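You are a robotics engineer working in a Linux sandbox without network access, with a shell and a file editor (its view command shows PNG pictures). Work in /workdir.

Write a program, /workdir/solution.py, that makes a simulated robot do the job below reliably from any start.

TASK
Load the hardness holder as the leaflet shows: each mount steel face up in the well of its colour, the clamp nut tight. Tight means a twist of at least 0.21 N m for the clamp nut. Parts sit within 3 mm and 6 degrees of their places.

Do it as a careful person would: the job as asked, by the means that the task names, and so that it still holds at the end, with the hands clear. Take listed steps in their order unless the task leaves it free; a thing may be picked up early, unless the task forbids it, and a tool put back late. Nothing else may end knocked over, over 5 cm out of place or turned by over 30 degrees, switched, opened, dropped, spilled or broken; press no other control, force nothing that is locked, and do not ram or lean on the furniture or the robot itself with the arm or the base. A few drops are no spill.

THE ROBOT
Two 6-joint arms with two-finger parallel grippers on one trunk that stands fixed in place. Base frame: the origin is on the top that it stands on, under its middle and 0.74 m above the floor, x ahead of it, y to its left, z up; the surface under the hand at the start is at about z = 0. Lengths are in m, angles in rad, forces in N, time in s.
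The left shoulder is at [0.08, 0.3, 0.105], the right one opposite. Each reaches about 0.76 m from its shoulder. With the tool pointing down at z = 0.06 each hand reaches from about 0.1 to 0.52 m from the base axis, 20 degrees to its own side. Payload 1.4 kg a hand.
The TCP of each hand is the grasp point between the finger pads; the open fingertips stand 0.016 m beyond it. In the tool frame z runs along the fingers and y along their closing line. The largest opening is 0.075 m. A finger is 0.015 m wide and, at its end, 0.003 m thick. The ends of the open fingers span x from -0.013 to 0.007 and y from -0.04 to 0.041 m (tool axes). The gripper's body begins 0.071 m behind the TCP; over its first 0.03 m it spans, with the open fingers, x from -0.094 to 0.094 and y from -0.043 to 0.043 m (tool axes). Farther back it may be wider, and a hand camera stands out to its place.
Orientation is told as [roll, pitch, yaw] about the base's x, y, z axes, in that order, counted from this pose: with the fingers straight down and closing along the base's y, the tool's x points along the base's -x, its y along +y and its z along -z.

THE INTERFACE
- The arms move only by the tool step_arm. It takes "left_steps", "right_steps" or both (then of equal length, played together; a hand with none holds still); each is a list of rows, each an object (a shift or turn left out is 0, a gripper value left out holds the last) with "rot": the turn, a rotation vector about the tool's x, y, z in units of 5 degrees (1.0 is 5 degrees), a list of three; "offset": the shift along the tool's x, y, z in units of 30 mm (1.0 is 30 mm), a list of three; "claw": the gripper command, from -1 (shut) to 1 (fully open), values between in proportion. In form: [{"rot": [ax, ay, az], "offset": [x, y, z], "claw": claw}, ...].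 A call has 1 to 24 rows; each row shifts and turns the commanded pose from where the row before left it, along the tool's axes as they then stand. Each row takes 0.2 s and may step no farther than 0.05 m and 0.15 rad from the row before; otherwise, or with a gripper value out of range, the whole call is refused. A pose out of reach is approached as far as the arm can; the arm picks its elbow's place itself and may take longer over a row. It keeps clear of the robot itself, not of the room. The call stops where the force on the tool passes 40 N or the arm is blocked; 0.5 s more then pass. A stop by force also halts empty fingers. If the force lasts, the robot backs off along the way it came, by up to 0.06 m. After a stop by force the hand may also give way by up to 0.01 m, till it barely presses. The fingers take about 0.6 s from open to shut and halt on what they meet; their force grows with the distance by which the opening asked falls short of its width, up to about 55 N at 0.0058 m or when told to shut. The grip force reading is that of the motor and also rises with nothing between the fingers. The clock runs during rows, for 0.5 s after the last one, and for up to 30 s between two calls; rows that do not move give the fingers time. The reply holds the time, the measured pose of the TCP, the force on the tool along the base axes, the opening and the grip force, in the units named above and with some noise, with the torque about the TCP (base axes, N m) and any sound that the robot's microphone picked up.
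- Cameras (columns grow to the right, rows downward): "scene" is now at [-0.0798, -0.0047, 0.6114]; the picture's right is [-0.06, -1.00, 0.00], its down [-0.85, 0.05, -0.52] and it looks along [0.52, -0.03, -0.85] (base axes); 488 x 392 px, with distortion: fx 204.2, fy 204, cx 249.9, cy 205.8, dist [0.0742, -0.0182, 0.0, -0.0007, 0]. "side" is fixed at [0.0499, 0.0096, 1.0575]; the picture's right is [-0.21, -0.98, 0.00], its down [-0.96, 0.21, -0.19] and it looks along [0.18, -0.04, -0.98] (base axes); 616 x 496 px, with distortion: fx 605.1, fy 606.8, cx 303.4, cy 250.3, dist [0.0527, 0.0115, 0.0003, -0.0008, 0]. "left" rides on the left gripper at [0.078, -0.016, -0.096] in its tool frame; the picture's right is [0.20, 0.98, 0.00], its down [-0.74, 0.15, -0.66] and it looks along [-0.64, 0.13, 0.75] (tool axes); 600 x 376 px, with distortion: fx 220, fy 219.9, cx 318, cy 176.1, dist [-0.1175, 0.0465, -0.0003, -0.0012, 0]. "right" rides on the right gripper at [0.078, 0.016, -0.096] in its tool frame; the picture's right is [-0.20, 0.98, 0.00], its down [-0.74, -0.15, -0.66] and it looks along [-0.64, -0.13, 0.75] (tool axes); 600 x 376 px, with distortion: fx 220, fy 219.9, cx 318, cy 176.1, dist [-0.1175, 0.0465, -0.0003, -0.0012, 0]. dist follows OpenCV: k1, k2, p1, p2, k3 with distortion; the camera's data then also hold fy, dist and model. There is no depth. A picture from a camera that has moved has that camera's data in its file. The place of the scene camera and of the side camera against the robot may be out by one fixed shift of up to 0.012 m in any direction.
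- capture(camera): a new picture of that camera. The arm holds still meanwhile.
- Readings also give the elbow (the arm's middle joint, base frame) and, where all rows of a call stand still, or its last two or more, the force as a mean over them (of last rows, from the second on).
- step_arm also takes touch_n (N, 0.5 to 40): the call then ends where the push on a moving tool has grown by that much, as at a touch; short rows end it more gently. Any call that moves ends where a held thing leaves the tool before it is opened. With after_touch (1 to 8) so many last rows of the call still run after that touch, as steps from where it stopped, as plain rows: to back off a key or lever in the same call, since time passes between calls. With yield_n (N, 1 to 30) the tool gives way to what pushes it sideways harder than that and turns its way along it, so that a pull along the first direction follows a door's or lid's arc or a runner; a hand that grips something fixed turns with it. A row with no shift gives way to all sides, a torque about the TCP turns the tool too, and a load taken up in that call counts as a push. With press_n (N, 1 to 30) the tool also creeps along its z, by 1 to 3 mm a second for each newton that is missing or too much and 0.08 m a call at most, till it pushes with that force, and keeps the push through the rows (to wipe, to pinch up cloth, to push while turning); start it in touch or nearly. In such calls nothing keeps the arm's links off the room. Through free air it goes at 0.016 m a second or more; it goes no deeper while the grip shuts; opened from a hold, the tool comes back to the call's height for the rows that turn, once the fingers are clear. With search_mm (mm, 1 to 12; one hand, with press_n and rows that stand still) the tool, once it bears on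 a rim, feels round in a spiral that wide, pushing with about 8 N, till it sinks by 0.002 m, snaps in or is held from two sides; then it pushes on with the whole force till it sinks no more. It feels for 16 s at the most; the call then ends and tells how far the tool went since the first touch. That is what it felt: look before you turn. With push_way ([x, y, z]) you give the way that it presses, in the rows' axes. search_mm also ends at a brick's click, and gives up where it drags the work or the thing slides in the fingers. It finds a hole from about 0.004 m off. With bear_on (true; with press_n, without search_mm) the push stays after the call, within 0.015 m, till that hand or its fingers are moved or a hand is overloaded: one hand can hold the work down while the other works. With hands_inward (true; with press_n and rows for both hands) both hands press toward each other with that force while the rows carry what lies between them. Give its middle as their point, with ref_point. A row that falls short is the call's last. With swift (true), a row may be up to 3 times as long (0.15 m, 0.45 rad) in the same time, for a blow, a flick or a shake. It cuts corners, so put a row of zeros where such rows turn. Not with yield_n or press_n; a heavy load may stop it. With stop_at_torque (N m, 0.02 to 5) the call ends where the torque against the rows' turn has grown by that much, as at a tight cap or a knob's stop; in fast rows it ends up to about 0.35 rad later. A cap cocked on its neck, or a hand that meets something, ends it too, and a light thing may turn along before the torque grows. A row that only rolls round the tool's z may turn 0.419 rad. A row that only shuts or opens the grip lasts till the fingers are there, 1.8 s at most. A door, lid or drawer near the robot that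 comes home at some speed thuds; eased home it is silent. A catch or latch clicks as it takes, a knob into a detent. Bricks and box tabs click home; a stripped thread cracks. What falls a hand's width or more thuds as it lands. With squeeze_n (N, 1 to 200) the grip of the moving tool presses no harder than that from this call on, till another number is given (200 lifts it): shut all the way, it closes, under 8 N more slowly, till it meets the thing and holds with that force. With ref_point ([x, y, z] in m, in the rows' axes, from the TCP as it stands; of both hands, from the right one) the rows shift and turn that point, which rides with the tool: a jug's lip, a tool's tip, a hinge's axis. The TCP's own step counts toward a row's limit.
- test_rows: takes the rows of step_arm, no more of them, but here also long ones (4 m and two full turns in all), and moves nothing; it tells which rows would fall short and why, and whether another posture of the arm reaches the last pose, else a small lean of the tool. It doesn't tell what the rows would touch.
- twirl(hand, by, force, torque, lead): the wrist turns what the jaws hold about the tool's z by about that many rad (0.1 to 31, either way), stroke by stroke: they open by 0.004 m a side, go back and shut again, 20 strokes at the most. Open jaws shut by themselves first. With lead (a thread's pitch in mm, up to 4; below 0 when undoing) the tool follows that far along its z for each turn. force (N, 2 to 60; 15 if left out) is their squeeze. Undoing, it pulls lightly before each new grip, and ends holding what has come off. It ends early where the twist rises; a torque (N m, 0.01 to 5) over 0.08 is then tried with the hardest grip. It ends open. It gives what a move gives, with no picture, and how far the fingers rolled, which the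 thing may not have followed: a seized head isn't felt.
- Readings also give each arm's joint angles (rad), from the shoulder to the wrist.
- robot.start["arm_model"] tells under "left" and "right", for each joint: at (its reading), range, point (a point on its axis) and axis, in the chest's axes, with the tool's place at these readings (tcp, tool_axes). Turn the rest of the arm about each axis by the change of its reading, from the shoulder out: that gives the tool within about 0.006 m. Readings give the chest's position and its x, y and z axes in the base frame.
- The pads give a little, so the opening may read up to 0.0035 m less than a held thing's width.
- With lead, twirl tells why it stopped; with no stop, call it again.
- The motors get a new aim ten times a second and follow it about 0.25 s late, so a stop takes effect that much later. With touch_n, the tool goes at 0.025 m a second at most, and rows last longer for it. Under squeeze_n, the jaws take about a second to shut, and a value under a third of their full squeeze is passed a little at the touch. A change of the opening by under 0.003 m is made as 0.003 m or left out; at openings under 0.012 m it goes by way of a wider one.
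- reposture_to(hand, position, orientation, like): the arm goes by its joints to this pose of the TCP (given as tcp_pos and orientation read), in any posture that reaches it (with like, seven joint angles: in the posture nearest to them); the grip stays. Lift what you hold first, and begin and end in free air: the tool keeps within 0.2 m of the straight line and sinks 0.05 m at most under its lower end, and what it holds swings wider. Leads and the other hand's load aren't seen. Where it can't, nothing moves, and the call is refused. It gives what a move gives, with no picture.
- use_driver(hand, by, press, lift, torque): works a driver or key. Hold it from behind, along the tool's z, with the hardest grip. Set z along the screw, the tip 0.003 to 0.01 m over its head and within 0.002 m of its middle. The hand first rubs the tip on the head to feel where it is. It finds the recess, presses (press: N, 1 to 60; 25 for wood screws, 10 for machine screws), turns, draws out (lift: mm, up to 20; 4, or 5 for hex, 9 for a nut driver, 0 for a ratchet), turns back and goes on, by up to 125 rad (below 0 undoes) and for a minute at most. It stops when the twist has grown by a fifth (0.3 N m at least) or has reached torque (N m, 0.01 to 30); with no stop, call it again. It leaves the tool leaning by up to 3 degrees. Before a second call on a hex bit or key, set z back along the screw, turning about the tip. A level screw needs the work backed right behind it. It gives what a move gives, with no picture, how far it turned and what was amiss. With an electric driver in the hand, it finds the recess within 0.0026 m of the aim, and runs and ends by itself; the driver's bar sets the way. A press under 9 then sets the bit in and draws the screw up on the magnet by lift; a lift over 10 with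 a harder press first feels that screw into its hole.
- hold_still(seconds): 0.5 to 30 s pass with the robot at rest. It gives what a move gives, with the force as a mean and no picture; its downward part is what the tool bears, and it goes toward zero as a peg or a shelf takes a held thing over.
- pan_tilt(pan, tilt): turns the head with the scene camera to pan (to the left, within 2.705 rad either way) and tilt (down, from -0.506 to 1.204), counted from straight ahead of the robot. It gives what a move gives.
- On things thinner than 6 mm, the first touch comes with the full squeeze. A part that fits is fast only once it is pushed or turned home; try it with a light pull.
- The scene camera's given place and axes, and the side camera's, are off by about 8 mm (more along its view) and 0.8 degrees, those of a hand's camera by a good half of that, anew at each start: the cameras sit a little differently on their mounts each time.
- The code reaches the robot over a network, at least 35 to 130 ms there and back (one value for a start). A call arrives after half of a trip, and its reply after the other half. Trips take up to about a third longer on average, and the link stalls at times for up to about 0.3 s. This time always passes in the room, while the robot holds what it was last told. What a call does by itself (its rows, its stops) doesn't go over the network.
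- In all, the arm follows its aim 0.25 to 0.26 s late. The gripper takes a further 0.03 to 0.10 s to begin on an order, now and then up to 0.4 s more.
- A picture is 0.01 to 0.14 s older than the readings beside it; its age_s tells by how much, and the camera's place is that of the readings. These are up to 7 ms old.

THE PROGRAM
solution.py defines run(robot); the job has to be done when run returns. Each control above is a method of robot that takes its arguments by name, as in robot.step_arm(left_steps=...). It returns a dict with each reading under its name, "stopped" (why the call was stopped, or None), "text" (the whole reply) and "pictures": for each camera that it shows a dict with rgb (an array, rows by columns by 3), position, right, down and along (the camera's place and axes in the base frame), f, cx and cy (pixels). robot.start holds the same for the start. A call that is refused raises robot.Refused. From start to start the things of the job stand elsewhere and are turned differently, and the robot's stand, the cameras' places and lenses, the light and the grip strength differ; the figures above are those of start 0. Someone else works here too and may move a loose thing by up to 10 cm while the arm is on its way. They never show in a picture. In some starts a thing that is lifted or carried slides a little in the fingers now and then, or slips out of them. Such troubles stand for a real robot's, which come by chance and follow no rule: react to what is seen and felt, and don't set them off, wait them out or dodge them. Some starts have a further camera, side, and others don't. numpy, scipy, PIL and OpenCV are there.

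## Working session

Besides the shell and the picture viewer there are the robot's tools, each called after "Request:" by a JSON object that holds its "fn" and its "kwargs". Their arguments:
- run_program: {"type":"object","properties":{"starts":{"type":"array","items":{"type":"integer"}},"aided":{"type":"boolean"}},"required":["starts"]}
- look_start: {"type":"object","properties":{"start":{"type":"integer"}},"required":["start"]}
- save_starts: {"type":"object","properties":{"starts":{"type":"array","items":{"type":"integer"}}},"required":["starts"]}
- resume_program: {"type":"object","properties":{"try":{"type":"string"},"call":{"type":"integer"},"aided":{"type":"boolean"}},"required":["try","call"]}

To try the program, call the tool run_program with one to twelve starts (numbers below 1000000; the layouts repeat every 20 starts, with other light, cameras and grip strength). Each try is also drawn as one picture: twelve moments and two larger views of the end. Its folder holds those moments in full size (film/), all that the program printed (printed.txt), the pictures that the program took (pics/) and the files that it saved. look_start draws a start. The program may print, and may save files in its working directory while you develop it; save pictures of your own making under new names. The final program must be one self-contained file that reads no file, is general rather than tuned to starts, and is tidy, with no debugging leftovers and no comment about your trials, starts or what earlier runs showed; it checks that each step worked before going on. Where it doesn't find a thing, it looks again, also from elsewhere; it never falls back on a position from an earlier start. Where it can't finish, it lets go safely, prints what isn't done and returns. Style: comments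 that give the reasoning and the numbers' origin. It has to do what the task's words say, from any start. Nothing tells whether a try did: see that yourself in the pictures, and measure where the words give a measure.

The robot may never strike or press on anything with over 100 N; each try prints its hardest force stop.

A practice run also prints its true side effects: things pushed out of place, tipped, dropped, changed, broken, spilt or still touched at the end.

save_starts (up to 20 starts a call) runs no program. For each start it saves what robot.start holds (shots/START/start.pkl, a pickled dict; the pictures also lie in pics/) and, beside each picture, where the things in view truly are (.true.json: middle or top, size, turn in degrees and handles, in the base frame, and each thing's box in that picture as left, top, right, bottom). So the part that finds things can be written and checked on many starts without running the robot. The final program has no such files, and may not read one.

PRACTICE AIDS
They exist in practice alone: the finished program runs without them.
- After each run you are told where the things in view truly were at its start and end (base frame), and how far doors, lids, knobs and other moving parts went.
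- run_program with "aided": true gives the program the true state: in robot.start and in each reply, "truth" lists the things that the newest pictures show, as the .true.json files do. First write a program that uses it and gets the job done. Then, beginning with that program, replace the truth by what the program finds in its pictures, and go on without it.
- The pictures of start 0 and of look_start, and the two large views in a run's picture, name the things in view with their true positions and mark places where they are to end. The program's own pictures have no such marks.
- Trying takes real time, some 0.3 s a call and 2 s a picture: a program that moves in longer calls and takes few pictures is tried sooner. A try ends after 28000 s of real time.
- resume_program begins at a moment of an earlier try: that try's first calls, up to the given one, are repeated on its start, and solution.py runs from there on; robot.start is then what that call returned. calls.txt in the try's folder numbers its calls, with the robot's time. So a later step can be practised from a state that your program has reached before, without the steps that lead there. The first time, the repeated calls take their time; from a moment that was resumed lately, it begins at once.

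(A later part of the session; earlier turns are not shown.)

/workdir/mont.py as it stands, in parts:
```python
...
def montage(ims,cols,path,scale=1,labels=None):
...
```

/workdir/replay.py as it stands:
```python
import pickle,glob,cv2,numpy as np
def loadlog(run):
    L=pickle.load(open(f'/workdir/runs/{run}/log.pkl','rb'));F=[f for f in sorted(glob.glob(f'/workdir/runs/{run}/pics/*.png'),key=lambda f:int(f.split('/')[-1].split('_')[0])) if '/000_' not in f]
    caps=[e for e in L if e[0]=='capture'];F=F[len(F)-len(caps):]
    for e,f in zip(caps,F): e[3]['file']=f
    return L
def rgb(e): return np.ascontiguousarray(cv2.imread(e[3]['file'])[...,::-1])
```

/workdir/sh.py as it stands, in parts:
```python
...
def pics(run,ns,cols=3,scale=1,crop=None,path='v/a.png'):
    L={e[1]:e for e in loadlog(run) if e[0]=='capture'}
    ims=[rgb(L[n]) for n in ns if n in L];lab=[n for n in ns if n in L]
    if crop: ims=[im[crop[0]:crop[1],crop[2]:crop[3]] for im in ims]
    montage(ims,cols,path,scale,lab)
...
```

Request:
{"fn": "run_program", "kwargs": {"starts": [62,63,66,67,68,69,70,72,73,76], "aided": true}}

```text
start 62: the program ran to its end; ended at 878 s after 579 calls; force stops 0; side effects: none; picture: runs/019_start62/film.png
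truly, at the start (base frame, m): polished mount middle [0.401, -0.037, 0.02], turned 89.0 degrees; polished mount middle [0.235, -0.229, 0.02], turned -86.0 degrees; polished mount middle [0.162, 0.213, 0.015], turned -86.0 degrees; polished mount middle [0.246, -0.379, 0.02], turned -100.0 degrees; polished mount middle [0.408, -0.177, 0.02], turned 153.0 degrees; polished mount middle [0.214, 0.053, 0.02], turned 70.0 degrees; guide pin middle [0.231, 0.114, 0.027], turned 30.0 degrees; guide pin middle [0.306, 0.243, 0.017], turned 84.0 degrees; window cover middle [0.355, -0.305, 0.02], turned -90.0 degrees; clamp washer middle [0.23, 0.165, 0.02], turned -90.0 degrees; clamp nut middle [0.421, 0.125, 0.018], turned -168.0 degrees; blue t-shirt middle [0.312, 0.372, 0.044], its own corners (two of the hem, then the upper outer ends) [[0.32, 0.278, 0.003], [0.294, 0.382, 0.002], [0.441, 0.291, 0.012], [0.253, 0.303, 0.001]], the middle of its top edge [0.344, 0.482, 0.005], 12% lying open; hardness holder leaflet middle [0.573, -0.144, 0.133], turned -86.0 degrees; grey kit board middle [0.315, -0.1, 0.011], turned -90.0 degrees; holder base middle [0.28, -0.1, 0.045], turned -90.0 degrees; yellow duster middle [0.267, -0.589, 0.018], its own corners [[0.304, -0.517, 0.001], [0.345, -0.631, 0.001], [0.293, -0.664, 0.016], [0.185, -0.599, 0.001]], 23% lying open
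truly, at the end (base frame, m): polished mount middle [0.28, -0.154, 0.032], turned -90.0 degrees; polished mount middle [0.326, -0.127, 0.032], turned -90.0 degrees; polished mount middle [0.327, -0.073, 0.032], turned -91.0 degrees; polished mount middle [0.279, -0.046, 0.032], turned -89.0 degrees; polished mount middle [0.232, -0.073, 0.032], turned -90.0 degrees; polished mount middle [0.233, -0.126, 0.032], turned -89.0 degrees; guide pin middle [0.345, -0.1, 0.039], turned 30.0 degrees; guide pin middle [0.214, -0.1, 0.039], turned -66.0 degrees; window cover middle [0.279, -0.1, 0.052], turned -90.0 degrees; clamp washer middle [0.28, -0.099, 0.064], turned -93.0 degrees; clamp nut middle [0.28, -0.1, 0.074], turned 175.0 degrees; blue t-shirt middle [0.312, 0.372, 0.044], its own corners (two of the hem, then the upper outer ends) [[0.32, 0.278, 0.003], [0.294, 0.382, 0.002], [0.441, 0.291, 0.012], [0.253, 0.303, 0.001]], the middle of its top edge [0.344, 0.482, 0.005], 12% lying open; yellow duster middle [0.267, -0.589, 0.018], its own corners [[0.304, -0.517, 0.001], [0.345, -0.631, 0.001], [0.293, -0.664, 0.016], [0.185, -0.599, 0.001]], 23% lying open; holder base middle [0.28, -0.1, 0.045], turned -90.0 degrees; grey kit board middle [0.315, -0.1, 0.011], turned -90.0 degrees; hardness holder leaflet middle [0.573, -0.144, 0.133], turned -86.0 degrees
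The holder is loaded and tight.
calls 579 clock 877.6 real 2309

start 63: the program did not end by itself; ended at 1040 s after 839 calls; force stops 0; side effects: works tee was pushed out of place; holder mount4 is still touched; works tee is still touched; picture: runs/019_start63/film.png
truly, at the start (base frame, m): polished mount middle [0.404, 0.165, 0.02], turned 8.0 degrees; polished mount middle [0.23, -0.245, 0.02], turned -23.0 degrees; polished mount middle [0.402, -0.021, 0.02], turned -56.0 degrees; polished mount middle [0.202, -0.369, 0.02], turned 158.0 degrees; polished mount middle [0.294, 0.255, 0.015], turned -3.0 degrees; polished mount middle [0.287, 0.178, 0.02], turned 168.0 degrees; guide pin middle [0.244, 0.013, 0.027], turned -118.0 degrees; guide pin middle [0.289, 0.023, 0.027], turned -88.0 degrees; window cover middle [0.355, -0.305, 0.02], turned -90.0 degrees; clamp washer middle [0.23, 0.165, 0.02], turned -90.0 degrees; clamp nut middle [0.344, 0.175, 0.018], turned 87.0 degrees; blue t-shirt middle [0.312, 0.372, 0.044], its own corners (two of the hem, then the upper outer ends) [[0.32, 0.278, 0.003], [0.294, 0.382, 0.002], [0.441, 0.291, 0.012], [0.253, 0.303, 0.001]], the middle of its top edge [0.344, 0.482, 0.005], 12% lying open; hardness holder leaflet middle [0.579, -0.16, 0.133], turned -92.0 degrees; grey kit board middle [0.315, -0.1, 0.011], turned -90.0 degrees; holder base middle [0.28, -0.1, 0.045], turned -90.0 degrees; yellow duster middle [0.267, -0.589, 0.018], its own corners [[0.304, -0.517, 0.001], [0.345, -0.631, 0.001], [0.293, -0.664, 0.016], [0.185, -0.599, 0.001]], 23% lying open
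truly, at the end (base frame, m): polished mount middle [0.282, -0.154, 0.032], turned -89.0 degrees; polished mount middle [0.329, -0.128, 0.032], turned -90.0 degrees; polished mount middle [0.329, -0.073, 0.032], turned -88.0 degrees; polished mount middle [0.283, -0.046, 0.032], turned -87.0 degrees; polished mount middle [0.234, -0.071, 0.051], turned -90.0 degrees; polished mount middle [0.235, -0.128, 0.032], turned -90.0 degrees; guide pin middle [0.245, 0.013, 0.027], turned -118.0 degrees; guide pin middle [0.29, 0.023, 0.027], turned -88.0 degrees; window cover middle [0.298, -0.322, 0.02], turned -91.0 degrees; clamp washer middle [0.231, 0.165, 0.02], turned -90.0 degrees; clamp nut middle [0.345, 0.175, 0.018], turned 87.0 degrees; holder base middle [0.282, -0.1, 0.045], turned -90.0 degrees; grey kit board middle [0.316, -0.1, 0.011], turned -90.0 degrees; blue t-shirt middle [0.355, -0.092, 0.038], its own corners (two of the hem, then the upper outer ends) [[0.386, -0.087, 0.018], [0.462, -0.164, 0.012], [0.492, 0.065, 0.018], [0.283, 0.09, 0.02]], the middle of its top edge [0.388, 0.077, 0.022], 26% lying open; hardness holder leaflet middle [0.579, -0.16, 0.133], turned -92.0 degrees

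start 66: the program ran to its end; ended at 951 s after 632 calls; force stops 0; side effects: none; picture: runs/019_start66/film.png
truly, at the start (base frame, m): polished mount middle [0.321, 0.076, 0.02], turned -17.0 degrees; polished mount middle [0.208, -0.231, 0.02], turned -3.0 degrees; polished mount middle [0.174, 0.192, 0.015], turned -67.0 degrees; polished mount middle [0.156, -0.33, 0.01], turned -105.0 degrees; polished mount middle [0.283, 0.244, 0.015], turned -74.0 degrees; polished mount middle [0.396, 0.208, 0.02], turned 3.0 degrees; guide pin middle [0.359, 0.182, 0.027], turned -8.0 degrees; guide pin middle [0.391, -0.172, 0.027], turned 64.0 degrees; window cover middle [0.355, -0.305, 0.02], turned -90.0 degrees; clamp washer middle [0.23, 0.165, 0.02], turned -90.0 degrees; clamp nut middle [0.418, -0.005, 0.018], turned 176.0 degrees; blue t-shirt middle [0.312, 0.372, 0.044], its own corners (two of the hem, then the upper outer ends) [[0.32, 0.278, 0.003], [0.294, 0.382, 0.002], [0.441, 0.291, 0.012], [0.253, 0.303, 0.001]], the middle of its top edge [0.344, 0.482, 0.005], 12% lying open; grey kit board middle [0.315, -0.1, 0.011], turned -90.0 degrees; holder base middle [0.28, -0.1, 0.045], turned -90.0 degrees; hardness holder leaflet middle [0.566, -0.056, 0.133], turned -90.0 degrees; yellow duster middle [0.267, -0.589, 0.018], its own corners [[0.304, -0.517, 0.001], [0.345, -0.631, 0.001], [0.293, -0.664, 0.016], [0.185, -0.599, 0.001]], 23% lying open
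truly, at the end (base frame, m): polished mount middle [0.28, -0.154, 0.032], turned -90.0 degrees; polished mount middle [0.327, -0.127, 0.032], turned -91.0 degrees; polished mount middle [0.327, -0.073, 0.032], turned -90.0 degrees; polished mount middle [0.28, -0.046, 0.032], turned -86.0 degrees; polished mount middle [0.233, -0.073, 0.032], turned -89.0 degrees; polished mount middle [0.233, -0.127, 0.032], turned -90.0 degrees; guide pin middle [0.214, -0.1, 0.039], turned 84.0 degrees; guide pin middle [0.346, -0.1, 0.039], turned 18.0 degrees; window cover middle [0.279, -0.1, 0.052], turned -90.0 degrees; clamp washer middle [0.279, -0.1, 0.064], turned 30.0 degrees; clamp nut middle [0.28, -0.1, 0.074], turned 154.0 degrees; blue t-shirt middle [0.312, 0.372, 0.044], its own corners (two of the hem, then the upper outer ends) [[0.32, 0.278, 0.003], [0.294, 0.382, 0.002], [0.441, 0.291, 0.012], [0.253, 0.303, 0.001]], the middle of its top edge [0.344, 0.482, 0.005], 12% lying open; yellow duster middle [0.267, -0.589, 0.018], its own corners [[0.304, -0.517, 0.001], [0.345, -0.631, 0.001], [0.293, -0.664, 0.016], [0.185, -0.599, 0.001]], 23% lying open; holder base middle [0.28, -0.1, 0.045], turned -90.0 degrees; grey kit board middle [0.315, -0.1, 0.011], turned -90.0 degrees
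The holder is loaded and tight.
calls 632 clock 951.1 real 2005

start 67: the program ran to its end; ended at 814 s after 545 calls; force stops 0; side effects: none; picture: runs/019_start67/film.png
truly, at the start (base frame, m): polished mount middle [0.367, 0.191, 0.02], turned -41.0 degrees; polished mount middle [0.213, -0.229, 0.02], turned -28.0 degrees; polished mount middle [0.293, 0.243, 0.015], turned 32.0 degrees; polished mount middle [0.193, -0.342, 0.02], turned -13.0 degrees; polished mount middle [0.159, 0.207, 0.01], turned -62.0 degrees; polished mount middle [0.404, -0.16, 0.02], turned 155.0 degrees; guide pin middle [0.304, 0.096, 0.027], turned 117.0 degrees; guide pin middle [0.23, 0.063, 0.027], turned -117.0 degrees; window cover middle [0.348, -0.323, 0.02], turned -84.0 degrees; clamp washer middle [0.23, 0.165, 0.02], turned -90.0 degrees; clamp nut middle [0.161, -0.021, 0.008], turned -72.0 degrees; blue t-shirt middle [0.312, 0.372, 0.044], its own corners (two of the hem, then the upper outer ends) [[0.32, 0.278, 0.003], [0.294, 0.382, 0.002], [0.441, 0.291, 0.012], [0.253, 0.303, 0.001]], the middle of its top edge [0.344, 0.482, 0.005], 12% lying open; grey kit board middle [0.315, -0.1, 0.011], turned -90.0 degrees; holder base middle [0.28, -0.1, 0.045], turned -90.0 degrees; hardness holder leaflet middle [0.582, -0.058, 0.133], turned -92.0 degrees; yellow duster middle [0.267, -0.589, 0.018], its own corners [[0.304, -0.517, 0.001], [0.345, -0.631, 0.001], [0.293, -0.664, 0.016], [0.185, -0.599, 0.001]], 23% lying open
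truly, at the end (base frame, m): polished mount middle [0.28, -0.154, 0.032], turned -87.0 degrees; polished mount middle [0.327, -0.127, 0.032], turned -90.0 degrees; polished mount middle [0.327, -0.073, 0.032], turned -91.0 degrees; polished mount middle [0.28, -0.046, 0.032], turned -88.0 degrees; polished mount middle [0.233, -0.073, 0.032], turned -91.0 degrees; polished mount middle [0.233, -0.127, 0.032], turned -90.0 degrees; guide pin middle [0.346, -0.1, 0.039], turned -109.0 degrees; guide pin middle [0.214, -0.1, 0.039], turned 115.0 degrees; window cover middle [0.281, -0.1, 0.052], turned -90.0 degrees; clamp washer middle [0.28, -0.1, 0.064], turned -104.0 degrees; clamp nut middle [0.28, -0.1, 0.074], turned -54.0 degrees; blue t-shirt middle [0.312, 0.372, 0.042], its own corners (two of the hem, then the upper outer ends) [[0.32, 0.278, 0.003], [0.293, 0.383, 0.002], [0.442, 0.292, 0.012], [0.253, 0.303, 0.001]], the middle of its top edge [0.344, 0.482, 0.005], 12% lying open; yellow duster middle [0.267, -0.589, 0.018], its own corners [[0.304, -0.517, 0.001], [0.345, -0.631, 0.001], [0.293, -0.664, 0.016], [0.185, -0.599, 0.001]], 23% lying open; holder base middle [0.28, -0.1, 0.045], turned -90.0 degrees; grey kit board middle [0.315, -0.1, 0.011], turned -90.0 degrees
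The holder is loaded and tight.
calls 545 clock 814.3 real 1997

start 68: the program ran to its end; ended at 977 s after 633 calls; force stops 0; side effects: none; picture: runs/019_start68/film.png
truly, at the start (base frame, m): polished mount middle [0.246, 0.246, 0.014], turned -148.0 degrees; polished mount middle [0.244, -0.257, 0.02], turned 156.0 degrees; polished mount middle [0.339, 0.218, 0.02], turned 165.0 degrees; polished mount middle [0.23, -0.363, 0.02], turned 83.0 degrees; polished mount middle [0.166, 0.197, 0.01], turned -4.0 degrees; polished mount middle [0.294, 0.046, 0.02], turned 88.0 degrees; guide pin middle [0.297, 0.242, 0.017], turned -86.0 degrees; guide pin middle [0.173, -0.11, 0.017], turned 100.0 degrees; window cover middle [0.355, -0.305, 0.02], turned -90.0 degrees; clamp washer middle [0.23, 0.165, 0.02], turned -90.0 degrees; clamp nut middle [0.335, 0.145, 0.018], turned 51.0 degrees; blue t-shirt middle [0.312, 0.372, 0.044], its own corners (two of the hem, then the upper outer ends) [[0.32, 0.278, 0.003], [0.294, 0.382, 0.002], [0.441, 0.291, 0.012], [0.253, 0.303, 0.001]], the middle of its top edge [0.344, 0.482, 0.005], 12% lying open; grey kit board middle [0.315, -0.1, 0.011], turned -90.0 degrees; holder base middle [0.28, -0.1, 0.045], turned -90.0 degrees; hardness holder leaflet middle [0.596, -0.05, 0.133], turned -90.0 degrees; yellow duster middle [0.267, -0.589, 0.018], its own corners [[0.304, -0.517, 0.001], [0.345, -0.631, 0.001], [0.293, -0.664, 0.016], [0.185, -0.599, 0.001]], 23% lying open
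truly, at the end (base frame, m): polished mount middle [0.28, -0.154, 0.032], turned -88.0 degrees; polished mount middle [0.327, -0.126, 0.032], turned -92.0 degrees; polished mount middle [0.326, -0.073, 0.032], turned -90.0 degrees; polished mount middle [0.279, -0.046, 0.032], turned -89.0 degrees; polished mount middle [0.233, -0.073, 0.032], turned -93.0 degrees; polished mount middle [0.233, -0.127, 0.032], turned -89.0 degrees; guide pin middle [0.214, -0.1, 0.039], turned 94.0 degrees; guide pin middle [0.346, -0.1, 0.039], turned -154.0 degrees; window cover middle [0.279, -0.1, 0.052], turned -90.0 degrees; clamp washer middle [0.279, -0.101, 0.064], turned 106.0 degrees; clamp nut middle [0.28, -0.1, 0.074], turned 26.0 degrees; blue t-shirt middle [0.312, 0.371, 0.042], its own corners (two of the hem, then the upper outer ends) [[0.32, 0.278, 0.003], [0.294, 0.382, 0.002], [0.442, 0.292, 0.012], [0.253, 0.303, 0.001]], the middle of its top edge [0.344, 0.482, 0.005], 12% lying open; yellow duster middle [0.267, -0.589, 0.018], its own corners [[0.304, -0.517, 0.001], [0.345, -0.631, 0.001], [0.293, -0.664, 0.016], [0.185, -0.599, 0.001]], 23% lying open; holder base middle [0.28, -0.1, 0.045], turned -90.0 degrees; grey kit board middle [0.315, -0.1, 0.011], turned -90.0 degrees
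The holder is loaded and tight.
calls 633 clock 977.4 real 2736

start 69: the program ran to its end; ended at 858 s after 562 calls; force stops 0; side effects: none; picture: runs/019_start69/film.png
truly, at the start (base frame, m): polished mount middle [0.412, 0.13, 0.02], turned 4.0 degrees; polished mount middle [0.206, -0.294, 0.02], turned 162.0 degrees; polished mount middle [0.316, 0.315, 0.02], turned 81.0 degrees; polished mount middle [0.146, -0.069, 0.01], turned 34.0 degrees; polished mount middle [0.134, 0.079, 0.01], turned -100.0 degrees; polished mount middle [0.268, 0.311, 0.02], turned 91.0 degrees; guide pin middle [0.171, 0.0, 0.017], turned -140.0 degrees; guide pin middle [0.421, 0.039, 0.027], turned 170.0 degrees; window cover middle [0.345, -0.287, 0.02], turned 96.0 degrees; clamp washer middle [0.23, 0.265, 0.02], turned -90.0 degrees; clamp nut middle [0.408, 0.273, 0.018], turned -52.0 degrees; blue t-shirt middle [0.312, 0.472, 0.044], its own corners (two of the hem, then the upper outer ends) [[0.32, 0.378, 0.003], [0.294, 0.482, 0.002], [0.441, 0.391, 0.012], [0.253, 0.403, 0.001]], the middle of its top edge [0.344, 0.582, 0.005], 12% lying open; yellow duster middle [0.267, -0.489, 0.018], its own corners [[0.304, -0.417, 0.001], [0.345, -0.531, 0.001], [0.293, -0.564, 0.016], [0.185, -0.499, 0.001]], 23% lying open; grey kit board middle [0.315, 0.0, 0.011], turned -90.0 degrees; hardness holder leaflet middle [0.586, 0.021, 0.133], turned -93.0 degrees; holder base middle [0.28, 0.0, 0.045], turned -90.0 degrees
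truly, at the end (base frame, m): polished mount middle [0.28, -0.053, 0.032], turned -92.0 degrees; polished mount middle [0.327, -0.027, 0.032], turned -91.0 degrees; polished mount middle [0.327, 0.027, 0.032], turned -88.0 degrees; polished mount middle [0.28, 0.054, 0.032], turned -90.0 degrees; polished mount middle [0.233, 0.027, 0.032], turned -90.0 degrees; polished mount middle [0.233, -0.027, 0.032], turned -89.0 degrees; guide pin middle [0.214, 0.0, 0.039], turned -139.0 degrees; guide pin middle [0.346, 0.0, 0.039], turned -53.0 degrees; window cover middle [0.28, 0.0, 0.052], turned 90.0 degrees; clamp washer middle [0.281, 0.001, 0.064], turned 91.0 degrees; clamp nut middle [0.28, 0.0, 0.074], turned -44.0 degrees; blue t-shirt middle [0.312, 0.472, 0.044], its own corners (two of the hem, then the upper outer ends) [[0.32, 0.378, 0.003], [0.294, 0.482, 0.002], [0.441, 0.391, 0.012], [0.253, 0.403, 0.001]], the middle of its top edge [0.344, 0.582, 0.005], 12% lying open; yellow duster middle [0.267, -0.489, 0.018], its own corners [[0.304, -0.417, 0.001], [0.345, -0.531, 0.001], [0.293, -0.564, 0.016], [0.185, -0.499, 0.001]], 23% lying open
The holder is loaded and tight.
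calls 562 clock 858.0 real 1606

start 70: the program ran to its end; ended at 1141 s after 801 calls; force stops 0; side effects: none; picture: runs/019_start70/film.png
truly, at the start (base frame, m): polished mount middle [0.395, 0.242, 0.02], turned 58.0 degrees; polished mount middle [0.21, -0.186, 0.02], turned -86.0 degrees; polished mount middle [0.338, 0.149, 0.02], turned 159.0 degrees; polished mount middle [0.414, -0.094, 0.02], turned -124.0 degrees; polished mount middle [0.133, 0.12, 0.01], turned -50.0 degrees; polished mount middle [0.212, 0.346, 0.01], turned -10.0 degrees; guide pin middle [0.179, 0.026, 0.017], turned 153.0 degrees; guide pin middle [0.326, 0.23, 0.027], turned 149.0 degrees; window cover middle [0.349, -0.222, 0.02], turned -177.0 degrees; clamp washer middle [0.23, 0.265, 0.02], turned -90.0 degrees; clamp nut middle [0.201, 0.146, 0.018], turned 5.0 degrees; blue t-shirt middle [0.312, 0.472, 0.044], its own corners (two of the hem, then the upper outer ends) [[0.32, 0.378, 0.003], [0.294, 0.482, 0.002], [0.441, 0.391, 0.012], [0.253, 0.403, 0.001]], the middle of its top edge [0.344, 0.582, 0.005], 12% lying open; yellow duster middle [0.267, -0.489, 0.018], its own corners [[0.304, -0.417, 0.001], [0.345, -0.531, 0.001], [0.293, -0.564, 0.016], [0.185, -0.499, 0.001]], 23% lying open; grey kit board middle [0.315, 0.0, 0.011], turned -90.0 degrees; hardness holder leaflet middle [0.564, 0.012, 0.133], turned -86.0 degrees; holder base middle [0.28, 0.0, 0.045], turned -90.0 degrees
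truly, at the end (base frame, m): polished mount middle [0.279, -0.053, 0.032], turned -94.0 degrees; polished mount middle [0.326, -0.026, 0.032], turned -91.0 degrees; polished mount middle [0.327, 0.028, 0.032], turned -91.0 degrees; polished mount middle [0.28, 0.055, 0.032], turned -89.0 degrees; polished mount middle [0.234, 0.028, 0.032], turned -88.0 degrees; polished mount middle [0.233, -0.026, 0.032], turned -90.0 degrees; guide pin middle [0.346, 0.001, 0.039], turned 107.0 degrees; guide pin middle [0.214, 0.001, 0.039], turned -151.0 degrees; window cover middle [0.28, 0.002, 0.052], turned -90.0 degrees; clamp washer middle [0.28, 0.002, 0.064], turned 75.0 degrees; clamp nut middle [0.28, 0.001, 0.076], turned 95.0 degrees; blue t-shirt middle [0.312, 0.472, 0.044], its own corners (two of the hem, then the upper outer ends) [[0.32, 0.378, 0.003], [0.294, 0.482, 0.002], [0.441, 0.391, 0.012], [0.253, 0.403, 0.001]], the middle of its top edge [0.344, 0.582, 0.005], 12% lying open; yellow duster middle [0.267, -0.489, 0.018], its own corners [[0.304, -0.417, 0.001], [0.345, -0.531, 0.001], [0.293, -0.564, 0.016], [0.185, -0.499, 0.001]], 23% lying open
Stopped: the clamp nut does not go down.
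Not done: the clamp nut is not tight.
calls 801 clock 1140.5 real 2982

start 72: the program ran to its end; ended at 5344 s after 4954 calls; force stops 0; side effects: none; picture: runs/019_start72/film.png
truly, at the start (base frame, m): polished mount middle [0.36, 0.083, 0.02], turned -102.0 degrees; polished mount middle [0.16, -0.18, 0.02], turned -13.0 degrees; polished mount middle [0.251, 0.201, 0.02], turned 162.0 degrees; polished mount middle [0.196, -0.281, 0.02], turned 172.0 degrees; polished mount middle [0.264, 0.339, 0.016], turned 152.0 degrees; polished mount middle [0.162, 0.324, 0.02], turned -57.0 degrees; guide pin middle [0.291, 0.281, 0.027], turned 31.0 degrees; guide pin middle [0.354, 0.023, 0.027], turned 140.0 degrees; window cover middle [0.305, -0.205, 0.02], turned -90.0 degrees; clamp washer middle [0.18, 0.265, 0.02], turned -90.0 degrees; clamp nut middle [0.131, 0.146, 0.013], turned 37.0 degrees; blue t-shirt middle [0.262, 0.472, 0.044], its own corners (two of the hem, then the upper outer ends) [[0.27, 0.378, 0.003], [0.244, 0.482, 0.002], [0.391, 0.391, 0.012], [0.203, 0.403, 0.001]], the middle of its top edge [0.294, 0.582, 0.005], 12% lying open; hardness holder leaflet middle [0.545, -0.047, 0.133], turned -88.0 degrees; yellow duster middle [0.217, -0.489, 0.018], its own corners [[0.254, -0.417, 0.001], [0.295, -0.531, 0.001], [0.243, -0.564, 0.016], [0.135, -0.499, 0.001]], 23% lying open; grey kit board middle [0.265, 0.0, 0.011], turned -90.0 degrees; holder base middle [0.23, 0.0, 0.045], turned -90.0 degrees
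truly, at the end (base frame, m): polished mount middle [0.23, -0.054, 0.032], turned -91.0 degrees; polished mount middle [0.277, -0.027, 0.032], turned -92.0 degrees; polished mount middle [0.277, 0.027, 0.032], turned -91.0 degrees; polished mount middle [0.23, 0.054, 0.032], turned -89.0 degrees; polished mount middle [0.184, 0.027, 0.032], turned -89.0 degrees; polished mount middle [0.184, -0.027, 0.032], turned -90.0 degrees; guide pin middle [0.164, 0.0, 0.039], turned 33.0 degrees; guide pin middle [0.296, 0.0, 0.039], turned -69.0 degrees; window cover middle [0.231, 0.0, 0.052], turned -90.0 degrees; clamp washer middle [0.231, 0.001, 0.064], turned 22.0 degrees; clamp nut middle [0.23, 0.0, 0.074], turned -33.0 degrees; blue t-shirt middle [0.262, 0.472, 0.042], its own corners (two of the hem, then the upper outer ends) [[0.27, 0.378, 0.003], [0.244, 0.482, 0.002], [0.392, 0.392, 0.012], [0.203, 0.403, 0.001]], the middle of its top edge [0.294, 0.582, 0.005], 12% lying open; yellow duster middle [0.217, -0.489, 0.018], its own corners [[0.254, -0.417, 0.001], [0.295, -0.531, 0.001], [0.243, -0.564, 0.016], [0.135, -0.499, 0.001]], 23% lying open
The holder is loaded and tight.
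calls 4954 clock 5343.7 real 8979

start 73: the program ran to its end; ended at 924 s after 614 calls; force stops 0; side effects: none; picture: runs/019_start73/film.png
truly, at the start (base frame, m): polished mount middle [0.169, 0.09, 0.01], turned -15.0 degrees; polished mount middle [0.174, -0.265, 0.015], turned 46.0 degrees; polished mount middle [0.42, 0.257, 0.02], turned -138.0 degrees; polished mount middle [0.25, -0.118, 0.02], turned 62.0 degrees; polished mount middle [0.415, 0.159, 0.02], turned -7.0 degrees; polished mount middle [0.202, 0.327, 0.02], turned -68.0 degrees; guide pin middle [0.295, 0.173, 0.027], turned 72.0 degrees; guide pin middle [0.342, 0.311, 0.027], turned 85.0 degrees; window cover middle [0.351, -0.242, 0.02], turned -172.0 degrees; clamp washer middle [0.23, 0.265, 0.02], turned -90.0 degrees; clamp nut middle [0.317, 0.249, 0.018], turned 61.0 degrees; blue t-shirt middle [0.312, 0.472, 0.044], its own corners (two of the hem, then the upper outer ends) [[0.32, 0.378, 0.003], [0.294, 0.482, 0.002], [0.441, 0.391, 0.012], [0.253, 0.403, 0.001]], the middle of its top edge [0.344, 0.582, 0.005], 12% lying open; yellow duster middle [0.267, -0.489, 0.018], its own corners [[0.304, -0.417, 0.001], [0.345, -0.531, 0.001], [0.293, -0.564, 0.016], [0.185, -0.499, 0.001]], 23% lying open; grey kit board middle [0.315, 0.0, 0.011], turned -90.0 degrees; holder base middle [0.28, 0.0, 0.045], turned -90.0 degrees; hardness holder leaflet middle [0.588, 0.01, 0.133], turned -93.0 degrees
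truly, at the end (base frame, m): polished mount middle [0.28, -0.054, 0.032], turned -90.0 degrees; polished mount middle [0.327, -0.027, 0.032], turned -91.0 degrees; polished mount middle [0.326, 0.027, 0.032], turned -91.0 degrees; polished mount middle [0.28, 0.054, 0.032], turned -94.0 degrees; polished mount middle [0.232, 0.027, 0.032], turned -91.0 degrees; polished mount middle [0.233, -0.027, 0.032], turned -90.0 degrees; guide pin middle [0.346, 0.0, 0.039], turned -109.0 degrees; guide pin middle [0.214, 0.0, 0.039], turned -101.0 degrees; window cover middle [0.28, 0.0, 0.052], turned 90.0 degrees; clamp washer middle [0.28, 0.0, 0.064], turned 180.0 degrees; clamp nut middle [0.28, 0.0, 0.074], turned -123.0 degrees; blue t-shirt middle [0.312, 0.472, 0.044], its own corners (two of the hem, then the upper outer ends) [[0.32, 0.378, 0.003], [0.294, 0.482, 0.002], [0.441, 0.391, 0.012], [0.253, 0.403, 0.001]], the middle of its top edge [0.344, 0.582, 0.005], 12% lying open; yellow duster middle [0.267, -0.489, 0.018], its own corners [[0.304, -0.417, 0.001], [0.345, -0.531, 0.001], [0.293, -0.564, 0.016], [0.185, -0.499, 0.001]], 23% lying open
The holder is loaded and tight.
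calls 614 clock 924.4 real 1961

start 76: the program ran to its end; ended at 1448 s after 898 calls; force stops 0; side effects: none; picture: runs/019_start76/film.png
truly, at the start (base frame, m): polished mount middle [0.307, 0.306, 0.015], turned 6.0 degrees; polished mount middle [0.133, -0.126, 0.01], turned -130.0 degrees; polished mount middle [0.412, 0.077, 0.02], turned -89.0 degrees; polished mount middle [0.162, -0.069, 0.01], turned -173.0 degrees; polished mount middle [0.313, 0.214, 0.02], turned 176.0 degrees; polished mount middle [0.274, 0.105, 0.02], turned -98.0 degrees; guide pin middle [0.171, 0.066, 0.017], turned -39.0 degrees; guide pin middle [0.212, 0.107, 0.027], turned -63.0 degrees; window cover middle [0.355, -0.255, 0.02], turned -90.0 degrees; clamp washer middle [0.23, 0.215, 0.02], turned -90.0 degrees; clamp nut middle [0.414, 0.162, 0.018], turned -34.0 degrees; blue t-shirt middle [0.312, 0.422, 0.044], its own corners (two of the hem, then the upper outer ends) [[0.32, 0.328, 0.003], [0.294, 0.432, 0.002], [0.441, 0.341, 0.012], [0.253, 0.353, 0.001]], the middle of its top edge [0.344, 0.532, 0.005], 12% lying open; grey kit board middle [0.315, -0.05, 0.011], turned -90.0 degrees; holder base middle [0.28, -0.05, 0.045], turned -90.0 degrees; hardness holder leaflet middle [0.574, -0.05, 0.133], turned -88.0 degrees; yellow duster middle [0.267, -0.539, 0.018], its own corners [[0.304, -0.467, 0.001], [0.345, -0.581, 0.001], [0.293, -0.614, 0.016], [0.185, -0.549, 0.001]], 23% lying open
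truly, at the end (base frame, m): polished mount middle [0.28, -0.104, 0.032], turned -91.0 degrees; polished mount middle [0.327, -0.076, 0.032], turned -92.0 degrees; polished mount middle [0.326, -0.022, 0.032], turned -89.0 degrees; polished mount middle [0.28, 0.004, 0.032], turned -91.0 degrees; polished mount middle [0.233, -0.023, 0.032], turned -91.0 degrees; polished mount middle [0.233, -0.077, 0.032], turned -91.0 degrees; guide pin middle [0.346, -0.05, 0.039], turned -159.0 degrees; guide pin middle [0.214, -0.05, 0.039], turned 132.0 degrees; window cover middle [0.279, -0.05, 0.052], turned -90.0 degrees; clamp washer middle [0.28, -0.05, 0.064], turned 163.0 degrees; clamp nut middle [0.28, -0.05, 0.074], turned -114.0 degrees; blue t-shirt middle [0.316, 0.421, 0.029], its own corners (two of the hem, then the upper outer ends) [[0.323, 0.32, 0.002], [0.311, 0.435, 0.002], [0.463, 0.355, 0.013], [0.234, 0.349, 0.001]], the middle of its top edge [0.347, 0.54, 0.004], 14% lying open; yellow duster middle [0.267, -0.539, 0.018], its own corners [[0.304, -0.467, 0.001], [0.345, -0.581, 0.001], [0.293, -0.614, 0.016], [0.185, -0.549, 0.001]], 23% lying open; holder base middle [0.28, -0.05, 0.045], turned -90.0 degrees; grey kit board middle [0.315, -0.05, 0.011], turned -90.0 degrees
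The holder is loaded and tight.
calls 898 clock 1448.0 real 5376
```

```bash
cd /workdir; grep -n "plan\|SEATED\|INTERR\|GAVE\|shut\|seek" runs/019_start63/out.txt | cut -c1-170 | tail -42; cat runs/019_start63/printed.txt | tail -5; tail -3 runs/019_start63/calls.txt | cut -c1-300
```

```text
13:29 plan white (6.5 278.3 20.0 T0 y-102) q3.3 seen true(7 278 20 T0 y-102) left cost 0.9 yaw 300 pitch 8 FINAL [-46.8 -27.   32. ] T0
19:44   shut 29.1
33:67 SEATED white (-46.4 -27.1 32.0 T0 y0) q1.0 seen true(-47 -27 32 T0 y0)
34:67 plan red (-49.4 -145.2 20.0 T0 y67) q3.8 seen true(-50 -145 20 T0 y67) right cost 0.0 yaw 30 pitch 0 FINAL [ 46.8 -27.   32. ] T0
38:77   shut 28.6
49:95 SEATED red (46.9 -27.7 32.1 T0 y-0) q1.0 seen true(47 -27 32 T0 y0)
51:97 plan black (123.8 265.6 20.0 T0 y98) q3.0 seen true(124 265 20 T0 y98) left cost 2.4 yaw 45 pitch -24 FINAL [ -0. -54.  32.] T0
55:106   shut 28.6
83:155 SEATED black (-0.5 -54.1 31.8 T0 y0) q1.0 seen true(0 -54 32 T0 y1)
84:155 plan blue (-78.1 -269.6 20.0 T0 y-111) q3.4 seen true(-78 -269 20 T0 y-112) right cost 0.1 yaw 370 pitch 0 FINAL [ 0. 54. 32.] T0
90:169   shut 28.6
104:193 SEATED blue (0.2 53.9 32.0 T0 y0) q1.0 seen true(1 54 32 T0 y-2)
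105:193 plan green (122.3 79.2 20.0 T0 y34) q3.1 seen true(122 79 20 T0 y33) right cost 0.3 yaw 30 pitch -8 FINAL [46.8 27.  32. ] T0
109:201   shut 29.1
120:218 SEATED green (46.8 27.1 32.0 T0 y1) q1.0 seen true(47 27 32 T0 y2)
125:228 plan yellow (14.2 356.7 15.0 T90 y86) q4.0 inferred true(14 355 15 T90 y87) left cost 12.9 yaw 86 pitch 32 relay [ -20.  -140.    24.1] T18
132:242   shut 26.6
134:244 INTERRUPTED a part has slipped out of the fingers
135:249 seek yellow (13.5 354.5 15.1 T90 y-93) q0.0  true(13 355 15 T90 y87)
139:256 plan yellow (13.1 356.7 15.0 T90 y-95) q3.8 inferred true(13 355 15 T90 y87) left cost 14.5 yaw 85 pitch 40 relay [-55.  160.   24.1] T18
147:272   shut 5.6
148:274 INTERRUPTED the fingers did not close on the part
153:284 plan yellow (15.5 353.1 15.0 T90 y-97) q3.8 inferred true(15 351 15 T90 y86) left cost 15.9 yaw 83 pitch 24 relay [-55.  160.   25.6] T26
158:294   shut 28.8
165:310 plan yellow (-27.3 -138.8 20.0 T0 y28) q4.6 seen true(-27 -137 20 T0 y26) right cost 0.0 yaw 330 pitch 0 FINAL [-46.8  27.   32. ] T0
170:320   shut 28.6
199:372 INTERRUPTED the part does not go in
226:421 INTERRUPTED the part does not go in
253:470 INTERRUPTED the part does not go in
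280:519 INTERRUPTED the part does not go in
307:568 INTERRUPTED the part does not go in
336:619 INTERRUPTED the part does not go in
363:668 INTERRUPTED the part does not go in
390:717 INTERRUPTED the part does not go in
417:766 INTERRUPTED the part does not go in
446:817 INTERRUPTED the part does not go in
837 1037.1 s step_arm
838 1038.6 s step_arm
839 1040.0 s step_arm
```

View /workdir/runs/019_start63/film.png

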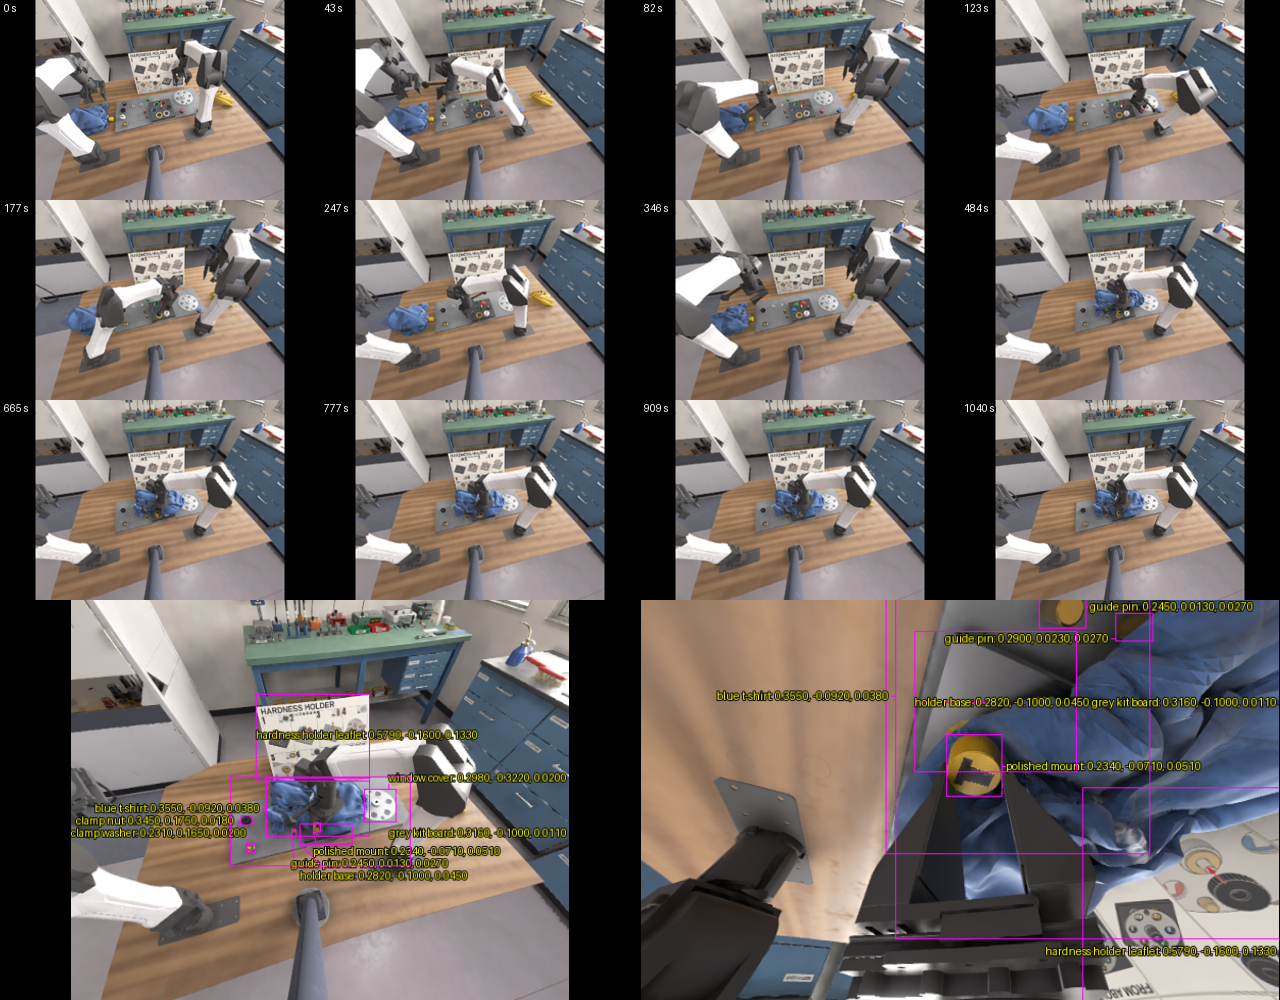

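```bash
cd /workdir; sed -n 120,166p runs/019_start63/out.txt | cut -c1-200; cat sh.py; ls runs/019_start63/pics | sed -n 100,150p | tr '\n' ' '
```

```text
218 SEATED green (46.8 27.1 32.0 T0 y1) q1.0 seen true(47 27 32 T0 y2)
221 inspect yellow (14.7 356.3 15.0 T90 y88) q2.1  true(14 355 15 T90 y87)
223 inspect yellow (14.1 356.3 15.0 T90 y87) q3.6  true(14 355 15 T90 y87)
226 inspect yellow (13.8 355.5 15.0 T90 y87) q2.3  true(14 355 15 T90 y87)
228 inspect yellow (14.2 356.7 15.0 T90 y86) q4.0  true(14 355 15 T90 y87)
228 plan yellow (14.2 356.7 15.0 T90 y86) q4.0 inferred true(14 355 15 T90 y87) left cost 12.9 yaw 86 pitch 32 relay [ -20.  -140.    24.1] T18
230   pick yellow (14.1 358.0 15.0 T90 y87) q1.0 inferred true(14 355 15 T90 y87) fix 0.97/21 err [ 19.3  -0.1 -29.1]
232   pick yellow (15.0 358.9 14.7 T90 y87) q1.0 inferred true(14 355 15 T90 y87) fix 0.95/20 err [ 15.1  -0.1 -17.8]
234   pick yellow (15.1 358.6 15.0 T90 y87) q1.0 inferred true(14 355 15 T90 y87) fix 0.94/20 err [ 12.8   0.3 -17.2]
236   pick yellow (14.6 358.9 14.0 T90 y87) q1.0 inferred true(14 355 15 T90 y87) fix 0.93/18 err [ 8.9  0.9 -9.6]
238   pick yellow (14.0 359.0 13.6 T90 y87) q1.0 inferred true(14 355 15 T90 y87) fix 0.91/18 err [ 8.9  1.  -8.8]
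240   pick yellow (13.9 358.9 13.4 T90 y87) q1.0 inferred true(14 355 15 T90 y87) fix 0.91/18 err [ 8.5  1.7 -7.8]
242   shut 26.6
243   feel yellow (11.8 358.7 13.2 T90 y86) q1.0 inferred true(12 355 15 T90 y86) fix 0.89/18 sup 0.85 grip [-9.5  0.  18.3] [-47.9  -0. ] gap 26.6 F [-0.7  2.2 20.1]
244 INTERRUPTED a part has slipped out of the fingers
249 seek yellow (13.5 354.5 15.1 T90 y-93) q0.0  true(13 355 15 T90 y87)
252 inspect yellow (13.2 356.5 15.0 T90 y-92) q3.9  true(13 355 15 T90 y87)
254 inspect yellow (13.2 356.5 15.0 T90 y-92) q0.0  true(13 355 15 T90 y87)
256 inspect yellow (13.1 356.7 15.0 T90 y-95) q3.8  true(13 355 15 T90 y87)
256 plan yellow (13.1 356.7 15.0 T90 y-95) q3.8 inferred true(13 355 15 T90 y87) left cost 14.5 yaw 85 pitch 40 relay [-55.  160.   24.1] T18
258   pick yellow (12.0 357.7 14.6 T90 y-93) q1.0 inferred true(13 355 15 T90 y87) fix 0.97/29 err [ 25.6   2.3 -26. ]
260   pick yellow (13.3 358.5 13.6 T90 y-93) q1.0 inferred true(13 355 15 T90 y87) fix 0.97/27 err [ 19.9  -0.2 -18.5]
262   pick yellow (13.3 358.6 12.9 T90 y-93) q1.0 inferred true(13 355 15 T90 y87) fix 0.95/27 err [ 18.6  -0.4 -18.1]
264   pick yellow (12.9 358.3 12.7 T90 y-93) q1.0 inferred true(13 355 15 T90 y87) fix 0.96/26 err [ 17.8   0.5 -17.1]
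266   pick yellow (10.6 358.4 11.8 T90 y-93) q1.0 inferred true(13 355 15 T90 y87) fix 0.94/27 err [ 16.4  -0.9 -14.8]
268   pick yellow (10.3 358.0 11.1 T90 y-94) q1.0 inferred true(13 355 15 T90 y87) fix 0.92/27 err [ 16.9  -0.9 -14.8]
270   pick yellow (10.0 357.9 10.9 T90 y-94) q1.0 inferred true(13 355 15 T90 y87) fix 0.89/28 err [ 16.7  -1.2 -14.2]
272   shut 5.6
274 INTERRUPTED the fingers did not close on the part
277 inspect yellow (10.0 357.9 10.9 T90 y-94) q0.0 inferred true(15 351 15 T90 y86)
279 inspect yellow (15.4 353.4 15.1 T90 y-94) q3.8 inferred true(15 351 15 T90 y86)
282 inspect yellow (15.4 353.4 15.1 T90 y-94) q0.0 inferred true(15 351 15 T90 y86)
284 inspect yellow (15.5 353.1 15.0 T90 y-97) q3.8 inferred true(15 351 15 T90 y86)
284 plan yellow (15.5 353.1 15.0 T90 y-97) q3.8 inferred true(15 351 15 T90 y86) left cost 15.9 yaw 83 pitch 24 relay [-55.  160.   25.6] T26
286   pick yellow (14.9 351.1 15.2 T90 y-95) q1.0 inferred true(15 351 15 T90 y86) fix 0.72/53 err [ 13.1   0.1 -30.6]
288   pick yellow (14.9 351.2 15.3 T90 y-94) q1.0 inferred true(15 351 15 T90 y86) fix 0.66/51 err [  8.1   1.7 -14.9]
290   pick yellow (15.1 351.0 15.4 T90 y-94) q1.0 inferred true(15 351 15 T90 y86) fix 0.67/49 err [ 2.6  1.6 -2.8]
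292   pick yellow (15.0 351.2 15.5 T90 y-95) q1.0 inferred true(15 351 15 T90 y86) fix 0.60/49 err [ 2.   1.7 -1.3]
294   shut 28.8
295   feel yellow (15.2 350.8 15.4 T90 y-95) q1.0 inferred true(16 351 15 T90 y85) fix 0.62/49 sup 0.79 grip [-0.6  0.2 11.7] [-52.3  -0.1] gap 28.8 F [-0.7 -0.5  6.3]
297   feel yellow (18.2 353.4 44.8 T89 y-95) q1.0 inferred true(19 354 44 T89 y87) fix 0.77/52 sup 0.80 grip [-0.6  0.2 11.7] [-52.3  -0.1] gap 28.6 F [-0.1  0.   0. ]
297 put yellow (18.2 353.4 44.8 T89 y-95) q1.0 inferred true(19 354 44 T89 y87) left cost 6.5 yaw 0 pitch 0 relay [ -20.  -140.    25.5] T26
302   feel yellow (-22.6 -140.4 25.1 T26 y150) q1.0 inferred true(-23 -140 25 T26 y23) fix 0.46/84 sup 0.69 grip [-0.6  0.4 11.3] [-52.3  -0.1] gap 28.6 F [ 1.4 -6.7  0.7]
306   set down yellow (-22.5 -140.6 20.0 T0 y150) q0.0 inferred true(-27 -137 20 T0 y26)
310 inspect yellow (-27.3 -138.8 20.0 T0 y28) q4.6 seen true(-27 -137 20 T0 y26)
310 plan yellow (-27.3 -138.8 20.0 T0 y28) q4.6 seen true(-27 -137 20 T0 y26) right cost 0.0 yaw 330 pitch 0 FINAL [-46.8  27.   32. ] T0
312   pick yellow (-26.1 -138.4 19.2 T0 y27) q1.0 seen true(-27 -137 20 T0 y26) fix 0.31/170 err [ -0.2  -1.5 -38.4]
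import sys,cv2,numpy as np
from replay import loadlog,rgb
from mont import montage
def pics(run,ns,cols=3,scale=1,crop=None,path='v/a.png'):
    L={e[1]:e for e in loadlog(run) if e[0]=='capture'}
    ims=[rgb(L[n]) for n in ns if n in L];lab=[n for n in ns if n in L]
    if crop: ims=[im[crop[0]:crop[1],crop[2]:crop[3]] for im in ims]
    montage(ims,cols,path,scale,lab)
if __name__=='__main__':
    a=sys.argv
    if len(a)>3: pics(a[1],eval(a[2]),int(a[3]),2,eval(a[4]) if len(a)>4 else (20,230,170,440))
    else: pics(a[1],eval(a[2]))
132_left.png 134_left.json 134_left.png 137_left.json 137_left.png 140_left.json 140_left.png 144_left.json 144_left.png 146_left.json 146_left.png 151_left.json 151_left.png 153_left.json 153_left.png 157_left.json 157_left.png 159_left.json 159_left.png 164_left.json 164_left.png 166_left.json 166_left.png 168_left.json 168_left.png 173_left.json 173_left.png 175_left.json 175_left.png 177_left.json 177_left.png 179_left.json 179_left.png 182_left.json 182_left.png 187_right.json 187_right.png 189_right.json 189_right.png 191_right.json 191_right.png 193_right.json 193_right.png 195_right.json 195_right.png 199_right.json 199_right.png 201_right.json 201_right.png 204_right.json 204_right.png 
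```

```bash
cd /workdir; python3 - <<'EOF'
from sh import *
pics('019_start63',[221,228,230,240,258,270,286,292,295,297,300,302],3,.8)
EOF
```

```text
Traceback (most recent call last):
  File "<stdin>", line 2, in <module>
  File "/workdir/sh.py", line 5, in pics
    L={e[1]:e for e in loadlog(run) if e[0]=='capture'}
                       ~~~~~~~^^^^^
  File "/workdir/replay.py", line 3, in loadlog
    L=pickle.load(open(f'/workdir/runs/{run}/log.pkl','rb'));F=[f for f in sorted(glob.glob(f'/workdir/runs/{run}/pics/*.png'),key=lambda f:int(f.split('/')[-1].split('_')[0])) if '/000_' not in f]
                  ~~~~^^^^^^^^^^^^^^^^^^^^^^^^^^^^^^^^^^^^^
FileNotFoundError: [Errno 2] No such file or directory: '/workdir/runs/019_start63/log.pkl'
```

View /workdir/v/a.png

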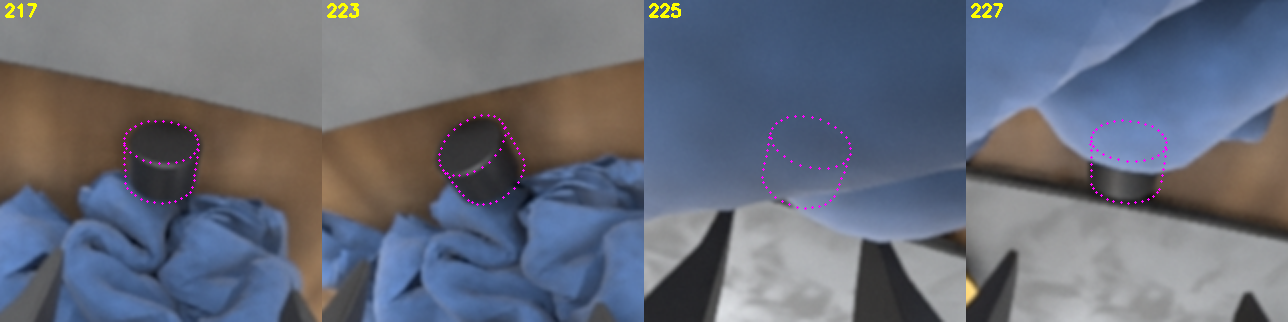

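```bash
cd /workdir; cat mont.py | head -30; python3 - <<'EOF'
import cv2,glob
from mont import montage
F=[f for f in sorted(glob.glob('runs/019_start63/pics/*.png'),key=lambda f:int(f.split('/')[-1].split('_')[0]))]
N={int(f.split('/')[-1].split('_')[0]):f for f in F}
print([n for n in N if 210<n<310])
ns=[min(N,key=lambda k:abs(k-n)) for n in [221,228,230,240,258,270,286,292,295,297,300,302]]
montage([cv2.imread(N[n])[...,::-1].copy() for n in ns],3,'v/a.png',.8,ns)
EOF
```

```text
import cv2,numpy as np,pickle,sys
def load(i): return pickle.load(open(f'/workdir/shots/{i}/start.pkl','rb'))
def montage(ims,cols,path,scale=1,labels=None):
    H=max(i.shape[0] for i in ims);W=max(i.shape[1] for i in ims)
    rows=(len(ims)+cols-1)//cols
    M=np.zeros((rows*H,cols*W,3),np.uint8)
    for k,i in enumerate(ims):
        M[k//cols*H:k//cols*H+i.shape[0],k%cols*W:k%cols*W+i.shape[1]]=i
    if scale!=1: M=cv2.resize(M,None,fx=scale,fy=scale,interpolation=cv2.INTER_CUBIC if scale>1 else cv2.INTER_AREA)
    if labels:
        for k,l in enumerate(labels):
            cv2.putText(M,str(l),(int(k%cols*W*scale)+4,int(k//cols*H*scale)+16),0,0.55,(255,255,0),2)
    cv2.imwrite(path,M[...,::-1])
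import json,glob
def truth(i):
    out={}
    for f in glob.glob(f'/workdir/shots/{i}/pics/*.true.json'):
        for t in json.load(open(f))['things']:
            out[(t['name'],tuple(t['centre']))]=t
    return list(out.values())
def proj(p,P):
    P=np.asarray(P,float).reshape(-1,3)-p['position']
    x=P@p['right'];y=P@p['down'];z=P@p['along']
    x=x/z;y=y/z;k1,k2,p1,p2,k3=p['dist'];r2=x*x+y*y
    f=1+k1*r2+k2*r2*r2+k3*r2**3
    xd=x*f+2*p1*x*y+p2*(r2+2*x*x);yd=y*f+p1*(r2+2*y*y)+2*p2*x*y
    return np.stack([p['f']*xd+p['cx'],p['fy']*yd+p['cy']],1)
def ortho(p,x0=0.05,x1=0.5,y0=-0.5,y1=0.36,z=0.02,res=0.001):
    X,Y=np.meshgrid(np.arange(x1,x0,-res),np.arange(y1,y0,-res),indexing='ij')
    uv=proj(p,np.stack([X.ravel(),Y.ravel(),np.full(X.size,z)],1)).astype(np.float32).reshape(X.shape+(2,))
[214, 216, 218, 220, 224, 226, 228, 230, 233, 235, 238, 241, 243, 245, 247, 250, 254, 256, 260, 262, 264, 266, 269, 271, 273, 275, 278, 285, 288, 290, 293, 295, 297, 299, 301, 303, 305, 307]
```

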